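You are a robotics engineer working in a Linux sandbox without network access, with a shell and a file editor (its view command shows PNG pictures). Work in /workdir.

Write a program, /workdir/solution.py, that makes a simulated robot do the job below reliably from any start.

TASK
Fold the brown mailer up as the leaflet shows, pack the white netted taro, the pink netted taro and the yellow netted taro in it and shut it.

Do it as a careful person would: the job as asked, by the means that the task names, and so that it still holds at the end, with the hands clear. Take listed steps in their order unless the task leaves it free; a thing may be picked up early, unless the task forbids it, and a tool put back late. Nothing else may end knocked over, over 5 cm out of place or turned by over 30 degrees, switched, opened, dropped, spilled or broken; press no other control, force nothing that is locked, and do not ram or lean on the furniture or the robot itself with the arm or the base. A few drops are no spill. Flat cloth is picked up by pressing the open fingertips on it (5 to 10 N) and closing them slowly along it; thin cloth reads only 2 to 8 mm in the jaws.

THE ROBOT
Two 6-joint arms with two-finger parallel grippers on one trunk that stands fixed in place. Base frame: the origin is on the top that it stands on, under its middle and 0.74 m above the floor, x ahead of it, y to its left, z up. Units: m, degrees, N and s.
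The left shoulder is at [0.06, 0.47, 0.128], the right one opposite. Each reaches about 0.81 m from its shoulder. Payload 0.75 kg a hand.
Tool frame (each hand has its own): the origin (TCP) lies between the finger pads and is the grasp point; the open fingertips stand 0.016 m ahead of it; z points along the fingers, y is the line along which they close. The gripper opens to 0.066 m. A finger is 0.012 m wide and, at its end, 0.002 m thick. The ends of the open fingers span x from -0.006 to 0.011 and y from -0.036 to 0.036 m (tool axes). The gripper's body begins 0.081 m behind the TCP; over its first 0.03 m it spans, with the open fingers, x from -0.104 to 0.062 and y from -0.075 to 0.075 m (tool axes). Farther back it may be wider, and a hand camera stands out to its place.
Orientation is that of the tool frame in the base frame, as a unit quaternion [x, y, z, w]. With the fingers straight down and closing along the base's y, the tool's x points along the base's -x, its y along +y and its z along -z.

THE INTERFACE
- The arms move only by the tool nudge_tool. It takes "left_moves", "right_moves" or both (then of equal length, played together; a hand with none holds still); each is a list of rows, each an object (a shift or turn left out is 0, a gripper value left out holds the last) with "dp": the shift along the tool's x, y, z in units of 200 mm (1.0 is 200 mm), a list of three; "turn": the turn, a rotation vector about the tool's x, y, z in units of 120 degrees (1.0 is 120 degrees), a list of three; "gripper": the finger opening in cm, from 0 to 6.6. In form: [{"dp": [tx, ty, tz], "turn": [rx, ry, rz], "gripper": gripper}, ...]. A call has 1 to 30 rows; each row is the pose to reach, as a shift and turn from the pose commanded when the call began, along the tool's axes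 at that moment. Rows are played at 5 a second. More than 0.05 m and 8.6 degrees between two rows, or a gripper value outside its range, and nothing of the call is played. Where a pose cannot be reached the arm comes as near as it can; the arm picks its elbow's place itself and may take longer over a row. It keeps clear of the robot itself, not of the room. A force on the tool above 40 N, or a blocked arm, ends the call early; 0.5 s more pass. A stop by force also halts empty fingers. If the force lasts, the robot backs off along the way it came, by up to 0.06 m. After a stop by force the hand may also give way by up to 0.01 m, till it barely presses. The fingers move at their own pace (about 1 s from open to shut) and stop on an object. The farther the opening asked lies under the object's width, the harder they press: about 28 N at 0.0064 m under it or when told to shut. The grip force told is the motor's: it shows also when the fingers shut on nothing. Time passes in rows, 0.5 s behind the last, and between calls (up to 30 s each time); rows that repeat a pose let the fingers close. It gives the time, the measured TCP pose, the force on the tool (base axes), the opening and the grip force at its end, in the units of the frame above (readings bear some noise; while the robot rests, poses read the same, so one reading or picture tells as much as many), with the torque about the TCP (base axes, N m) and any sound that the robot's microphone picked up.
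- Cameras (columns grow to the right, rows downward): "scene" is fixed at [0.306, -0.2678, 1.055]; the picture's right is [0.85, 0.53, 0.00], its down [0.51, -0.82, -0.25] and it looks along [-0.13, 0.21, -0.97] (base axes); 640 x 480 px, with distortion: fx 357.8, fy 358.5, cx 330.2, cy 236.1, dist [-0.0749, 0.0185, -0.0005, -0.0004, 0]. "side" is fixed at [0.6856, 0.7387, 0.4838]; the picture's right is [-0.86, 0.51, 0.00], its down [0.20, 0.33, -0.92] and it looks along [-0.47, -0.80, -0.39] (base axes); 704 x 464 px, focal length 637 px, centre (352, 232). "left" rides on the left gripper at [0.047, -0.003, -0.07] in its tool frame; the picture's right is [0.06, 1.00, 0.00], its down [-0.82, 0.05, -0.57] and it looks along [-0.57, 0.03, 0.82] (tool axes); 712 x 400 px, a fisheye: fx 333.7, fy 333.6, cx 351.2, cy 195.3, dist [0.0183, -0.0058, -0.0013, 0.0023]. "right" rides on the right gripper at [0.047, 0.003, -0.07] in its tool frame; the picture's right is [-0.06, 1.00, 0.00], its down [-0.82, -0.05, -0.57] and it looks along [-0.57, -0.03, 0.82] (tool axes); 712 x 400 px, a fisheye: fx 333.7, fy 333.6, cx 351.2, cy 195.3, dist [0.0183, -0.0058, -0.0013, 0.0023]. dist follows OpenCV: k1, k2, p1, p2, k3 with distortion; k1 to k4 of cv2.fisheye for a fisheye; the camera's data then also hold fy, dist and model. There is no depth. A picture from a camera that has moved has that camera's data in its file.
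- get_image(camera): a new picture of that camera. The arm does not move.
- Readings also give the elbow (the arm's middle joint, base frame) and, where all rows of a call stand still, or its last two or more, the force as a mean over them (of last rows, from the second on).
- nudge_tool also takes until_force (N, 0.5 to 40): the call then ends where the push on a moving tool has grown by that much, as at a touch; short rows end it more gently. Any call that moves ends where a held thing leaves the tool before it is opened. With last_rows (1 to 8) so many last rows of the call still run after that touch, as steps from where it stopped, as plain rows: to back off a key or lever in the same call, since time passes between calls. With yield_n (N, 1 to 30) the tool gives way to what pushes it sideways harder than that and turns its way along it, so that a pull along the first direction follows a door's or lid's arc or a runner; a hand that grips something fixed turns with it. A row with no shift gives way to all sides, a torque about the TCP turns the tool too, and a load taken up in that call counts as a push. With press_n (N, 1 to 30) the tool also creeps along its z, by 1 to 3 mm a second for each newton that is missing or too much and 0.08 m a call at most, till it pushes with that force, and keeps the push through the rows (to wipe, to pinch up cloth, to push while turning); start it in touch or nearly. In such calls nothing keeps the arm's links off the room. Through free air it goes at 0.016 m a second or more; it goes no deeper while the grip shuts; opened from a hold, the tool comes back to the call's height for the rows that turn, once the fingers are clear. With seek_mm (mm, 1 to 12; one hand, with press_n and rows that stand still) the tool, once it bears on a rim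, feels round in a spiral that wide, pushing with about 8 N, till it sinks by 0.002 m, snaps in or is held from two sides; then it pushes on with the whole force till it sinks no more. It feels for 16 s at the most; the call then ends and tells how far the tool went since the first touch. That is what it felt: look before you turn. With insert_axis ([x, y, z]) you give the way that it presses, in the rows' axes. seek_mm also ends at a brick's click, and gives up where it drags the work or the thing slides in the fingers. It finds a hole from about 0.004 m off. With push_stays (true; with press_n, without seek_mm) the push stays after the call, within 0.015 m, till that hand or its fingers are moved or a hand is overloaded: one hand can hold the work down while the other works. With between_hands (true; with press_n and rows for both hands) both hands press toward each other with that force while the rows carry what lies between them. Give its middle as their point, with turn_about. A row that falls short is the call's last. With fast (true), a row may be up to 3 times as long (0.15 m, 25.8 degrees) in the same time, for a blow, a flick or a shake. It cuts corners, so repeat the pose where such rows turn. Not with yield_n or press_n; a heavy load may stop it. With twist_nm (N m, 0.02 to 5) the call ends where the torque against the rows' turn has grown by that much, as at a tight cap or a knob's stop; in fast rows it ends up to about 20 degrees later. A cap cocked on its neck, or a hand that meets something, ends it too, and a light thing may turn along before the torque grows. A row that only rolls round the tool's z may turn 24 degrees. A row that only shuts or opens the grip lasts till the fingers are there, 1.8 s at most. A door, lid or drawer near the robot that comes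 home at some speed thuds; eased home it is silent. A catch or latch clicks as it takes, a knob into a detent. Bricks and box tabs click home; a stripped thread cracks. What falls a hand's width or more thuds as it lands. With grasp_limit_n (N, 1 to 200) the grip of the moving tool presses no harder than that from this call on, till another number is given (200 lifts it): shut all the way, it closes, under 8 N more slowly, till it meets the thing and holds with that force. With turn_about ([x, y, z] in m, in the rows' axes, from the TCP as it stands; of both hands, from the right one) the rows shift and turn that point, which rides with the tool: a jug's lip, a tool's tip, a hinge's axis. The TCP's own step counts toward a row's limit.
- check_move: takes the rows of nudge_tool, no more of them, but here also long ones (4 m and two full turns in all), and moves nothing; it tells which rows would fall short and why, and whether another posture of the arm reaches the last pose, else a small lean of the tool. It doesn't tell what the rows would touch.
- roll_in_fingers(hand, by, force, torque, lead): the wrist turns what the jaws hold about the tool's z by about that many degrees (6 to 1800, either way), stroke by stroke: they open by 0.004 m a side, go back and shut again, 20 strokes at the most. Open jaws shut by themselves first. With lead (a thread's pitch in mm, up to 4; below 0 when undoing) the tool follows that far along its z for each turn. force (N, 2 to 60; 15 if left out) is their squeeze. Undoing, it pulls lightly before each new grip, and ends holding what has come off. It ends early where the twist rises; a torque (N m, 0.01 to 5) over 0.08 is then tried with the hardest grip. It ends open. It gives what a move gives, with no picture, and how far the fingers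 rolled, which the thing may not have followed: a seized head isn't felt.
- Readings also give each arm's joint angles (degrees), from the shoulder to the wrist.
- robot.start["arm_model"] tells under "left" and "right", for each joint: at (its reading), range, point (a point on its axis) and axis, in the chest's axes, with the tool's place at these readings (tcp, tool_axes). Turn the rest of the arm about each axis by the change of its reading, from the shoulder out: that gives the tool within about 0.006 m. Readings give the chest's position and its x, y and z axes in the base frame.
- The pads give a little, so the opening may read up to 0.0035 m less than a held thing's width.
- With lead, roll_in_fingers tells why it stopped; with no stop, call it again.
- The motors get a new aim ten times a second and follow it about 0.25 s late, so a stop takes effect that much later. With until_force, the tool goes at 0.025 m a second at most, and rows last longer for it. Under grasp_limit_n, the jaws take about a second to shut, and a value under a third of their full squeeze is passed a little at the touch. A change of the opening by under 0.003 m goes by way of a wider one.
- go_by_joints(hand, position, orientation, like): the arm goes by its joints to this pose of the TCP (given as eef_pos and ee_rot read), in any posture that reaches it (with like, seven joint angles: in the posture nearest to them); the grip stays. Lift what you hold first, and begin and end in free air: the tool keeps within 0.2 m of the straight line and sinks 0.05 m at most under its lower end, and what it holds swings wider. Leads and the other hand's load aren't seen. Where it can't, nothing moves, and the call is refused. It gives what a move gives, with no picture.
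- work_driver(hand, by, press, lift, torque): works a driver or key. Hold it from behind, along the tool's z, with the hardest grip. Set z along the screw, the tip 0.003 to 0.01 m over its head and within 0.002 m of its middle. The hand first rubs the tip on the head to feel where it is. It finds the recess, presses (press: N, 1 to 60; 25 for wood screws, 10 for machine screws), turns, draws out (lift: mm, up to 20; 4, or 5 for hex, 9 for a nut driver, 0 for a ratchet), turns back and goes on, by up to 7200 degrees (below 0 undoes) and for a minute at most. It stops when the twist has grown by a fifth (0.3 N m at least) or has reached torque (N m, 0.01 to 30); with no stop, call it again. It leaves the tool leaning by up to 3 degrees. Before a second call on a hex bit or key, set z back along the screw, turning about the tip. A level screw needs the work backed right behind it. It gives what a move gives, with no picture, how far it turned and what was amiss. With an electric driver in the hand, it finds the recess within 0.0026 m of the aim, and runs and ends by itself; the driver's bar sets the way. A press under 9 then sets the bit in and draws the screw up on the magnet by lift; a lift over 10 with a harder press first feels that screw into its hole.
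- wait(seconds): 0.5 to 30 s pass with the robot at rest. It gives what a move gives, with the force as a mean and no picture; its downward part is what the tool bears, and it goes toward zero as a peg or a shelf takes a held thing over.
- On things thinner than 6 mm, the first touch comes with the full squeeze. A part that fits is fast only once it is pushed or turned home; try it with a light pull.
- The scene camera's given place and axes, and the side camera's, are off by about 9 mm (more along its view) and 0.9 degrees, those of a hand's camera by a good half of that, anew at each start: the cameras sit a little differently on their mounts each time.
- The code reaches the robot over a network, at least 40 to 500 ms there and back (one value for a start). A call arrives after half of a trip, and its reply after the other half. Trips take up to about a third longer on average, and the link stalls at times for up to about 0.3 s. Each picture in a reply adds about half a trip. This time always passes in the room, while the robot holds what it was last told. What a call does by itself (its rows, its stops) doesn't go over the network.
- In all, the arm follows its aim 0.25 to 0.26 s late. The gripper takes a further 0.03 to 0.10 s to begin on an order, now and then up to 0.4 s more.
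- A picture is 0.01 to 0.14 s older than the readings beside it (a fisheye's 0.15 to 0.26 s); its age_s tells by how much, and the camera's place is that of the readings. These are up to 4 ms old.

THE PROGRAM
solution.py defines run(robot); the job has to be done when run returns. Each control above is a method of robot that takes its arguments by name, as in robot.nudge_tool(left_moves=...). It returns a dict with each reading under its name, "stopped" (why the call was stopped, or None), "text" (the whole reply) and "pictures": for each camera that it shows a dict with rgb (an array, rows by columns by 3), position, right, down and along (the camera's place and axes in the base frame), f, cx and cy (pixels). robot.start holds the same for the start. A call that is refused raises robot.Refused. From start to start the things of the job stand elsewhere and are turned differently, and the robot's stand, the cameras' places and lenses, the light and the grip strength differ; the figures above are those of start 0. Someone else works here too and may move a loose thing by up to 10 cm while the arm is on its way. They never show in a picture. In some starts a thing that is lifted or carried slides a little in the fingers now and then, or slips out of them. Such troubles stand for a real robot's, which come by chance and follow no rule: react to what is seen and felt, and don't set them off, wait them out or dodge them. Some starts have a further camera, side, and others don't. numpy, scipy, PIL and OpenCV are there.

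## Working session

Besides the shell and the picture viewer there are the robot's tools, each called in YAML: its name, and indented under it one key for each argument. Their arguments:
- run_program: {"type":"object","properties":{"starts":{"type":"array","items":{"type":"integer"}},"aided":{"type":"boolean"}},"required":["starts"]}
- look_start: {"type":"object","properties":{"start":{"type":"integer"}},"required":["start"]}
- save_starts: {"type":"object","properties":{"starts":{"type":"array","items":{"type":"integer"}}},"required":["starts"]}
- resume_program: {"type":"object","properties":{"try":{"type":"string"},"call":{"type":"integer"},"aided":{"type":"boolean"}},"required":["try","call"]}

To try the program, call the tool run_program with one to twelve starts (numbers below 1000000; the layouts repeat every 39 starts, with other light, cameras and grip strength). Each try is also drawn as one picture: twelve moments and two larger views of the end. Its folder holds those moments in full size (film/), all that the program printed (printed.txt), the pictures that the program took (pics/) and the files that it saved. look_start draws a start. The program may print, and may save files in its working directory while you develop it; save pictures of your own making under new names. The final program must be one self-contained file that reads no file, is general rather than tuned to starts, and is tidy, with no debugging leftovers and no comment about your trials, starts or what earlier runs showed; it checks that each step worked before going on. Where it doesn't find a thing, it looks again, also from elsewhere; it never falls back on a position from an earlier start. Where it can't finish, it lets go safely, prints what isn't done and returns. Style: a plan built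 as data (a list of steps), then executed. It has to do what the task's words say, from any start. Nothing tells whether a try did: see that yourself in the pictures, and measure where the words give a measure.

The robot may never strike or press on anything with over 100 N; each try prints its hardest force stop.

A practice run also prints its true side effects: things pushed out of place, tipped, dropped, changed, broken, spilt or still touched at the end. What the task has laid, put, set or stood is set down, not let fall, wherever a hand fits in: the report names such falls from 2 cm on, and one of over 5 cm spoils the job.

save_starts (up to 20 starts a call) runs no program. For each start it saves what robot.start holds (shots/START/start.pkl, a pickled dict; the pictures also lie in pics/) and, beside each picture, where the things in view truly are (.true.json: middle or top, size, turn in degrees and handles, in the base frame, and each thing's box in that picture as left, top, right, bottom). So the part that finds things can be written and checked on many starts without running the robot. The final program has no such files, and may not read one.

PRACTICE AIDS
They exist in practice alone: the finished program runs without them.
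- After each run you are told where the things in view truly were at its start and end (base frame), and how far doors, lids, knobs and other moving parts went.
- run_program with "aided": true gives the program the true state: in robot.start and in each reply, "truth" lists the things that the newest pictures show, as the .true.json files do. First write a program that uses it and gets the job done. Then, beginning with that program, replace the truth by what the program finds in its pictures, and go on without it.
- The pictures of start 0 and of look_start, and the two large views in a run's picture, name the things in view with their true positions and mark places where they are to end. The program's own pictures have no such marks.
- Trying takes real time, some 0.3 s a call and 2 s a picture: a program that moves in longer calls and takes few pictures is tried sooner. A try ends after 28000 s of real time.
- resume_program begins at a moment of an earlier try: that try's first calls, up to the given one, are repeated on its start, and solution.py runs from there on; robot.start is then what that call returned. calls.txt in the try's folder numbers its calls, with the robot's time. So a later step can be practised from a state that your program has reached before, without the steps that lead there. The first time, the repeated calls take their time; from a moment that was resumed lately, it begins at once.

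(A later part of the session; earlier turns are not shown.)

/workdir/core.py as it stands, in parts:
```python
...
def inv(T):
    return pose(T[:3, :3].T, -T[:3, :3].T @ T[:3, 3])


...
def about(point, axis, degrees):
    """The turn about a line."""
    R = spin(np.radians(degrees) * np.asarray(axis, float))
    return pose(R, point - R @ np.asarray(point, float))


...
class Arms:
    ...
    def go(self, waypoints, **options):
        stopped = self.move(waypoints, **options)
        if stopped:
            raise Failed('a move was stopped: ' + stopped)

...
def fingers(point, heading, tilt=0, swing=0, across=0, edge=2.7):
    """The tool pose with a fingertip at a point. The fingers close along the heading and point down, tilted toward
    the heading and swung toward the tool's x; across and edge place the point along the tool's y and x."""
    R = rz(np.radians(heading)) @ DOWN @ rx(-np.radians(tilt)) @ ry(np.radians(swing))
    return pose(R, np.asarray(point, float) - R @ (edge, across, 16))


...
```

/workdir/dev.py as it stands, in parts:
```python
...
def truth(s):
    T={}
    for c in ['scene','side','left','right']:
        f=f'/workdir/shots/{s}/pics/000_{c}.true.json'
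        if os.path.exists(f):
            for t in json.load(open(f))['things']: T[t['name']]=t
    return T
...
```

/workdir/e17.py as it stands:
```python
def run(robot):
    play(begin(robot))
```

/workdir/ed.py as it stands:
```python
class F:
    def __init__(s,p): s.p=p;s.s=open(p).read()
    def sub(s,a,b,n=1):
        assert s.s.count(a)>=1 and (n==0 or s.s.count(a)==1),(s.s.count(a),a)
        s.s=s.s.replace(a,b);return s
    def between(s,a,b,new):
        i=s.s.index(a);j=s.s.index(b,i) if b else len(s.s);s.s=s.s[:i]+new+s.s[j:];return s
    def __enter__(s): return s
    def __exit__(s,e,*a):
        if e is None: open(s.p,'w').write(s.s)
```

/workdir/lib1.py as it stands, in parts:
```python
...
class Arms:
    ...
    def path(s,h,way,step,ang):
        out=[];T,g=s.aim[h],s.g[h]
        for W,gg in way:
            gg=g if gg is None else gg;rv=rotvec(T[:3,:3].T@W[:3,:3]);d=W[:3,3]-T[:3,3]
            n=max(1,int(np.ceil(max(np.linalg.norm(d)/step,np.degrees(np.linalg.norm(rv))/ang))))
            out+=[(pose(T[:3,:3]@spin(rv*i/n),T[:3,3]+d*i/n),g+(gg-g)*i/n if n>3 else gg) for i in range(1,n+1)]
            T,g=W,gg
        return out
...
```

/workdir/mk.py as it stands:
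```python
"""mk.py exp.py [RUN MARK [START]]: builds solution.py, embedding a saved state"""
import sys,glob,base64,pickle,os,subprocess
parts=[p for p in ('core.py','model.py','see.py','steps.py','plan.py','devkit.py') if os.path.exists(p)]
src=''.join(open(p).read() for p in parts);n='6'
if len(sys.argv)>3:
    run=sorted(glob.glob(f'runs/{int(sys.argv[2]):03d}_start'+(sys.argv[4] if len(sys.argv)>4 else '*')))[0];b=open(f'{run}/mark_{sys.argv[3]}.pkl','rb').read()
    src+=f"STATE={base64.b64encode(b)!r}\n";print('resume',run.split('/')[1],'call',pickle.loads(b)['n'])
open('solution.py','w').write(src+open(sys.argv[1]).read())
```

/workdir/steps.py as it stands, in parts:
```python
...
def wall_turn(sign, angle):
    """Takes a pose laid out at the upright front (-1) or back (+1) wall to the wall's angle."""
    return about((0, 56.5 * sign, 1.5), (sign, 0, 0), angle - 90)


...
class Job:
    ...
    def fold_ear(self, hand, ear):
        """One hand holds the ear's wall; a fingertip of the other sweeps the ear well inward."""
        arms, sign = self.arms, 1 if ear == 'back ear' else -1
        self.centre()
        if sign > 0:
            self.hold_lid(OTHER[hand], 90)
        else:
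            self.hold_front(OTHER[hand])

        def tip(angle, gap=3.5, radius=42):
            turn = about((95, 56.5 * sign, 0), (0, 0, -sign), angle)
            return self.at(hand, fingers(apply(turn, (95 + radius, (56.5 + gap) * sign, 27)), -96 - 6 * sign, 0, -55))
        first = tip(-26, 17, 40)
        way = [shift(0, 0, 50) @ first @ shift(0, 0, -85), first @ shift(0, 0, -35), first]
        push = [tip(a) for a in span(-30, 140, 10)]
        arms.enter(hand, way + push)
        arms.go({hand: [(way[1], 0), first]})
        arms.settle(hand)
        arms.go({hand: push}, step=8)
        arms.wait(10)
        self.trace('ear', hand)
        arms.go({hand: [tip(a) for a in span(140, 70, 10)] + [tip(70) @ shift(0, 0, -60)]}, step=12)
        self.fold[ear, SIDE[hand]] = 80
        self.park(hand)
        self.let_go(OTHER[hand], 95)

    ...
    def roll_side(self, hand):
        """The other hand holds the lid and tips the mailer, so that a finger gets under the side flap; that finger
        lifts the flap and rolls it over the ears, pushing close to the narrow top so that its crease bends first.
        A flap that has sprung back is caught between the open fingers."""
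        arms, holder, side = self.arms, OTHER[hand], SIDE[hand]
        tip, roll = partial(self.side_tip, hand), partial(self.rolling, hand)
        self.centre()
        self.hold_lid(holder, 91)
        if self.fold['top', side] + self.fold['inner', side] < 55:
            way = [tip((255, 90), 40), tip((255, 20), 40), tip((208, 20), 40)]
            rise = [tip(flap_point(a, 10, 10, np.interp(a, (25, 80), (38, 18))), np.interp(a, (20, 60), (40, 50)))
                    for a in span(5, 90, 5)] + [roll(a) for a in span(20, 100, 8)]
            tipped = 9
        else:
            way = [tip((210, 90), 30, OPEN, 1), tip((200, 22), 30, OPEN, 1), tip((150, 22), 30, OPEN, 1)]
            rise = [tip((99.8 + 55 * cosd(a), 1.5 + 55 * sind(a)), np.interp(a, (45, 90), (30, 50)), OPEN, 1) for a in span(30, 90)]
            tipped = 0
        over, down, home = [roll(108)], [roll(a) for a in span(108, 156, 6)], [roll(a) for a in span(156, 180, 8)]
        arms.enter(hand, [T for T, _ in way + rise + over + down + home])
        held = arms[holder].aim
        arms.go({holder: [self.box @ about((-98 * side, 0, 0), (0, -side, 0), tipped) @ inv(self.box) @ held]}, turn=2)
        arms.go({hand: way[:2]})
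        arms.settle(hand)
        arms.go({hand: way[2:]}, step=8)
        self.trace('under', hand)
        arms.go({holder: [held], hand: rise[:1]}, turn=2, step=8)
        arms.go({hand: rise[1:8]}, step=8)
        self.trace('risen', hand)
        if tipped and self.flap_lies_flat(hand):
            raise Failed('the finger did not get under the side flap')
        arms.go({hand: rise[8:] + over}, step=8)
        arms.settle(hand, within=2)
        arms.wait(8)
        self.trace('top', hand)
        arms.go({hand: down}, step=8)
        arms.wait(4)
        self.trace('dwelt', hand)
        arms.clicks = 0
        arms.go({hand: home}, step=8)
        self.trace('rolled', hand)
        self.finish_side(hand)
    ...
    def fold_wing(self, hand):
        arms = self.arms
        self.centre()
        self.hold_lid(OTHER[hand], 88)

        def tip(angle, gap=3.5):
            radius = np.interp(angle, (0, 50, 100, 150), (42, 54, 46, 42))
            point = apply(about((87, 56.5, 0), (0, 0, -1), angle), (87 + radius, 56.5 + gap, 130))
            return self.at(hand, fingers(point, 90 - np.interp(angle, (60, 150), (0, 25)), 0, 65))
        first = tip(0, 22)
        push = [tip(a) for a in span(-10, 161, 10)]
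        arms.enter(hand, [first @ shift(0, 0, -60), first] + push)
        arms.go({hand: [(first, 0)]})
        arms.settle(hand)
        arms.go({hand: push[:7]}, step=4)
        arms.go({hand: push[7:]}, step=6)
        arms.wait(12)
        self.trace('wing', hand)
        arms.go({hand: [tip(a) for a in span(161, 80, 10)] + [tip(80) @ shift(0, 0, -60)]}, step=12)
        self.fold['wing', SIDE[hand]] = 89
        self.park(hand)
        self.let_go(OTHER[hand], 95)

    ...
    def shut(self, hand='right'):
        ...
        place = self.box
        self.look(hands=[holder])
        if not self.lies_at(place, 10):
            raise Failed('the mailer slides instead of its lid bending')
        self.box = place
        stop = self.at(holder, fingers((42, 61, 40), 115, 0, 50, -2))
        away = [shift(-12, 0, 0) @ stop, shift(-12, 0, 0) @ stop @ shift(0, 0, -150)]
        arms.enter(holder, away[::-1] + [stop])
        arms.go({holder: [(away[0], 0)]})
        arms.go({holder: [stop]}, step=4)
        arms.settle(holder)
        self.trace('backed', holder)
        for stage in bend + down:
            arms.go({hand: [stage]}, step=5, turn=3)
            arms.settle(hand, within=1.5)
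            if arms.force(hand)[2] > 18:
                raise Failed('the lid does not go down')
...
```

```bash
cd /workdir && cp steps.py steps_v7.py && cat > /tmp/p.py <<'EOF'
import sys;sys.path.insert(0,'/workdir')
from ed import F
with F('steps.py') as f:
    f.sub("arms.go({hand: [(first, 0)]})","arms.go({hand: [(None, 0), first]})")
    f.sub("arms.go({hand: [(way[1], 0), first]})","arms.go({hand: [(None, 0), way[1], first]})")
    f.sub("arms.go({holder: [(away[0], 0)]})","arms.go({holder: [(None, 0), away[0]]})")
    f.sub("""        held = arms[holder].aim
        arms.go({holder: [self.box @ about((-98 * side, 0, 0), (0, -side, 0), tipped) @ inv(self.box) @ held]}, turn=2)
""","""        upright = arms[holder].aim
        leaning = self.box @ wall_turn(1, 86) @ inv(self.box) @ upright
        arms.go({holder: [self.box @ about((-98 * side, 0, 0), (0, -side, 0), tipped) @ inv(self.box) @ upright]}, turn=2)
""")
    f.sub("arms.go({holder: [held], hand: rise[:1]}, turn=2, step=8)","arms.go({holder: [leaning], hand: rise[:1]}, turn=2, step=8)")
    f.sub("""        arms.go({hand: rise[8:] + over}, step=8)
""","""        arms.go({hand: rise[8:] + over}, step=8)
        arms.go({holder: [upright]}, turn=2)
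""")
    f.sub("""        A flap that has sprung back is caught between the open fingers.""","""        Meanwhile the lid leans back, to keep its wing out of the flap's way. A flap that has sprung back is caught
        between the open fingers.""")
EOF
python /tmp/p.py && diff steps_v7.py steps.py; grep -h -E '^\[(under|risen|top|dwelt)' runs/057_*/log.txt | grep -v -E '\|e.*\|e' | cut -c1-110 | awk 'NR<=64'
```

```text
558c558
<         arms.go({hand: [(way[1], 0), first]})
---
>         arms.go({hand: [(None, 0), way[1], first]})
588c588,589
<         A flap that has sprung back is caught between the open fingers."""
---
>         Meanwhile the lid leans back, to keep its wing out of the flap's way. A flap that has sprung back is caught
>         between the open fingers."""
604,605c605,607
<         held = arms[holder].aim
<         arms.go({holder: [self.box @ about((-98 * side, 0, 0), (0, -side, 0), tipped) @ inv(self.box) @ held]}, turn=2)
---
>         upright = arms[holder].aim
>         leaning = self.box @ wall_turn(1, 86) @ inv(self.box) @ upright
>         arms.go({holder: [self.box @ about((-98 * side, 0, 0), (0, -side, 0), tipped) @ inv(self.box) @ upright]}, turn=2)
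610c612
<         arms.go({holder: [held], hand: rise[:1]}, turn=2, step=8)
---
>         arms.go({holder: [leaning], hand: rise[:1]}, turn=2, step=8)
615a618
>         arms.go({holder: [upright]}, turn=2)
722c725
<         arms.go({hand: [(first, 0)]})
---
>         arms.go({hand: [(None, 0), first]})
787c790
<         arms.go({holder: [(away[0], 0)]})
---
>         arms.go({holder: [(None, 0), away[0]]})
[under #445] d(8 -0 1) t8 |e(-1 -1 -1) F(-4 3 1) g0
[risen #448] d(5 -1 1) t-=8 o-=47 i-=8 |e(-0 2 -2) F(-4 3 -1) g0
[top #456] d(17 4 9) fe-=97 t-=1 o-=91 i-=0 be-=121 w-=-3 lid=3 |e(-6 -15 1) F(-18 -7 14) g32
[under #519] d(5 -1 0) t8 |e(0 1 -2) F(-3 3 2) g0
[risen #522] d(1 -2 0) o-=57 |e(0 1 1) F(-1 1 -2) g0
[top #531] d(-2 -2 -0) t3 fe-=89 t-=83 o-=87 i-=35 be-=89 back=87 |e(-2 -0 -2) F(-0 -1 3) g34
[dwelt #534] d(0 -4 0) t2 i-=69 |e(1 -2 3) F(3 -2 2) g35
[under #636] d(-6 -1 -1) t9 |e(2 -2 -0) F(5 2 2) g0
[risen #639] d(-2 -2 -1) t1 o+=49 t+=8 i+=8 |e(0 1 -1) F(2 -0 -2) g0
[top #645] d(-0 -3 -1) t1 front=85 fe+=90 o+=90 t+=97 i+=15 be+=90 |e(0 1 -2) F(-0 -1 4) g34
[dwelt #648] d(2 -3 -1) i+=56 |e(2 2 1) F(-1 -0 0) g34
[under #398] d(5 0 0) t9 |e(-2 -1 -2) F(-3 3 1) g0
[risen #401] d(5 -1 1) o-=48 i-=8 t-=8 |e(2 2 -1) F(-2 0 -4) g0
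[top #407] d(4 -2 1) o-=89 fe-=89 i-=14 t-=98 be-=90 |e(-0 -0 -2) F(-0 -1 5) g34
[dwelt #410] d(1 -2 1) i-=59 |e(-1 3 -1) F(1 2 1) g34
[under #513] d(-7 2 -0) t7 o+=3 |e(1 -4 2) F(5 3 2) g0
[risen #516] d(-3 -2 -0) t1 o+=49 t+=9 i+=8 |e(-1 1 -1) F(2 -0 -4) g0
[top #521] d(-2 -2 -1) t1 o+=90 t+=96 fe+=90 be+=90 |e(-1 -1 0) F(2 2 3) g33
[dwelt #524] d(0 -3 -0) t1 t+=99 i+=55 |e(0 2 1) F(-3 -2 1) g35
[under #468] d(8 1 0) t7 lid=-1 |e(-2 -2 -1) F(-4 3 1) g0
[risen #471] d(3 -1 1) t1 t-=8 o-=48 i-=8 be-=88 |e(-2 2 -2) F(-2 1 -3) g0
[under #512] d(4 -1 1) t9 |e(0 -1 -0) F(-2 3 1) g0
[risen #515] d(1 -2 0) o-=56 |e(0 1 -2) F(-4 3 -0) g0
[top #521] d(-0 -1 0) fe-=89 t-=88 o-=88 i-=27 be-=89 |e(-2 0 -2) F(1 -1 4) g34
[dwelt #524] d(-2 -0 -0) front=85 t-=92 i-=64 |e(-3 1 -1) F(5 -0 -1) g34
[under #643] d(-4 3 0) t8 |e(2 -3 -1) F(3 3 2) g0
[risen #646] d(-1 3 0) t1 o+=49 t+=9 i+=8 be+=87 |e(1 2 -0) F(2 0 -4) g0
[top #652] d(0 3 0) fe+=90 o+=90 t+=92 be+=90 |e(-0 1 1) F(-3 -3 1) g34
[dwelt #655] d(2 3 1) t+=96 i+=58 |e(1 2 1) F(-2 -0 1) g34
[under #518] d(8 0 1) t7 |e(-2 -1 -2) F(-4 3 2) g0
[risen #521] d(2 -2 1) t1 o-=49 i-=8 t-=8 be-=87 |e(-1 1 -1) F(-2 0 -4) g0
[top #527] d(1 -3 1) fe-=90 o-=90 t-=95 be-=90 |e(1 -0 0) F(-2 2 3) g34
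[dwelt #530] d(-3 -4 0) i-=56 t-=98 |e(-3 2 0) F(-0 1 1) g35
[under #607] d(-5 -2 -1) t8 |e(2 -2 0) F(5 2 2) g0
[risen #610] d(-2 -2 -1) t1 o+=48 t+=9 i+=8 be+=86 |e(1 2 -3) F(1 -0 -3) g0
[top #616] d(0 -1 -1) t1 fe+=89 o+=87 t+=97 be+=89 |e(2 1 0) F(-2 -2 2) g34
[dwelt #619] d(1 -2 -0) i+=54 |e(-0 1 2) F(-0 1 1) g35
[under #464] d(5 0 0) t8 |e(-2 -2 -0) F(-4 5 2) g0
[risen #467] d(4 -1 1) t1 i-=8 t-=9 o-=47 |e(-2 2 -0) F(-2 -0 -4) g0
[top #474] d(1 -1 0) fe-=89 i-=31 t-=83 o-=88 be-=89 |e(-2 1 -1) F(3 -3 2) g34
[dwelt #477] d(-1 -2 -0) i-=69 t-=89 |e(-3 2 -0) F(5 -1 -0) g34
[under #563] d(-4 -0 -1) t8 o+=3 |e(1 -3 1) F(4 3 2) g0
[risen #566] d(-2 -2 -1) t1 i+=8 t+=8 o+=49 |e(1 1 -1) F(3 1 -3) g0
[top #573] d(0 -2 -1) t1 t+=91 o+=89 be+=90 fe+=89 |e(1 1 2) F(-4 -1 1) g34
[dwelt #576] d(3 -2 -0) t1 i+=60 t+=94 |e(3 2 1) F(-1 1 0) g34
[under #477] d(6 2 0) t9 |e(0 2 -1) F(-2 5 1) g0
[risen #480] d(3 -0 1) o-=47 i-=8 t-=8 |e(-2 -0 -0) F(-2 -0 -3) g0
[top #487] d(1 -1 0) fe-=89 o-=88 i-=12 t-=97 be-=89 |e(-1 0 -1) F(2 -1 4) g34
[dwelt #490] d(-0 -1 0) i-=58 |e(-1 1 1) F(2 0 0) g34
[under #567] d(-5 3 0) t7 o+=3 |e(2 -1 -3) F(5 3 2) g0
[risen #570] d(-2 3 0) t1 o+=49 t+=8 i+=8 |e(1 3 -1) F(1 0 -3) g0
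[top #576] d(-1 3 0) t1 fe+=90 o+=90 t+=95 be+=90 |e(1 0 1) F(-3 -3 1) g34
[dwelt #579] d(1 3 0) t1 t+=99 i+=54 |e(0 4 0) F(-4 -1 1) g35
[under #424] d(5 -1 1) t8 |e(-2 -2 -2) F(-4 4 2) g0
[risen #427] d(2 -1 0) o-=48 t-=9 i-=8 |e(-1 1 -1) F(-2 0 -2) g0
[top #435] d(-1 -1 -0) fe-=89 o-=89 t-=98 be-=90 i-=18 |e(-1 1 -4) F(2 -1 6) g35
[dwelt #438] d(-1 -1 -0) i-=63 |e(-6 0 -1) F(1 1 0) g35
[under #515] d(-6 -2 -0) t8 |e(2 -0 -3) F(5 3 2) g0
[risen #518] d(-5 -4 -1) t1 o+=48 t+=8 i+=8 |e(2 3 -2) F(1 -1 -3) g0
[top #524] d(-3 -4 -1) t1 fe+=89 o+=87 t+=96 be+=89 |e(1 0 1) F(-3 -2 2) g34
[dwelt #527] d(-2 -4 -0) i+=58 |e(1 2 1) F(-2 -0 1) g34
[under #504] d(7 3 1) t8 |e(-1 -0 0) F(-5 3 2) g0
[risen #507] d(3 1 1) t1 o-=47 i-=8 t-=8 be-=86 |e(-2 1 -0) F(-3 0 -3) g0
[top #513] d(1 0 1) fe-=90 o-=90 i-=11 t-=98 be-=90 |e(-1 0 -2) F(1 -0 4) g34
```

```bash
cd /workdir && python mk.py e17.py && OMP_NUM_THREADS=1 timeout 400 python dry.py 1 2>&1 | tail -15; python final.py && cp solution.py final_v2.py
```

```text
jump 46 raise_front>enter>jump right [  2. -30.  40.  35.  81. -93.] [  23.   20.    1. -119.  -77.  109.]
!! 47 raise_front>send apart 463 low -40 
!! 48 raise_front>send apart 464 low -37 
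!! 49 raise_front>grip_card>send apart 466 low -28 
!! 50 raise_front>send apart 435 low -18 
jump 57 raise_front>let_go>park>jump_home>jump right [   2.  -30.   40. -145.  -81.   87.] [  2. -30.  40.  35.  81. -93.]
!! 67 set_front>overfold>send apart 297 low 7 {('right', 'back')}
jump 83 raise_back>pinch_flat_ear>enter>jump left [ -2. -30.  40. -35.  81.  93.] [-62.  -6.  77.   2. -58.  85.]
jump 108 raise_back>let_go>park>jump_home>jump left [ -2. -30.  40. 145. -81. -87.] [ -2. -30.  40. -35.  81.  93.]
jump 438 fold_wing>enter>jump right [  2. -30.  40.  35.  81. -93.] [ 40. -32.  66.  89.  44.  65.]
!! 486 shut>send apart 208 low 177 {('right', 'tuck')}
!! 499 shut>send apart 73 low 134 {('right', 'tuck')}
!! 500 shut>send apart 59 low 136 {('right', 'tuck')}
!! 501 shut>hold_lid_down>send apart 53 low 123 {('right', 'lid'), ('right', 'tuck')}
dry ok 510 calls 1129 s
1581 lines; longest 138
```

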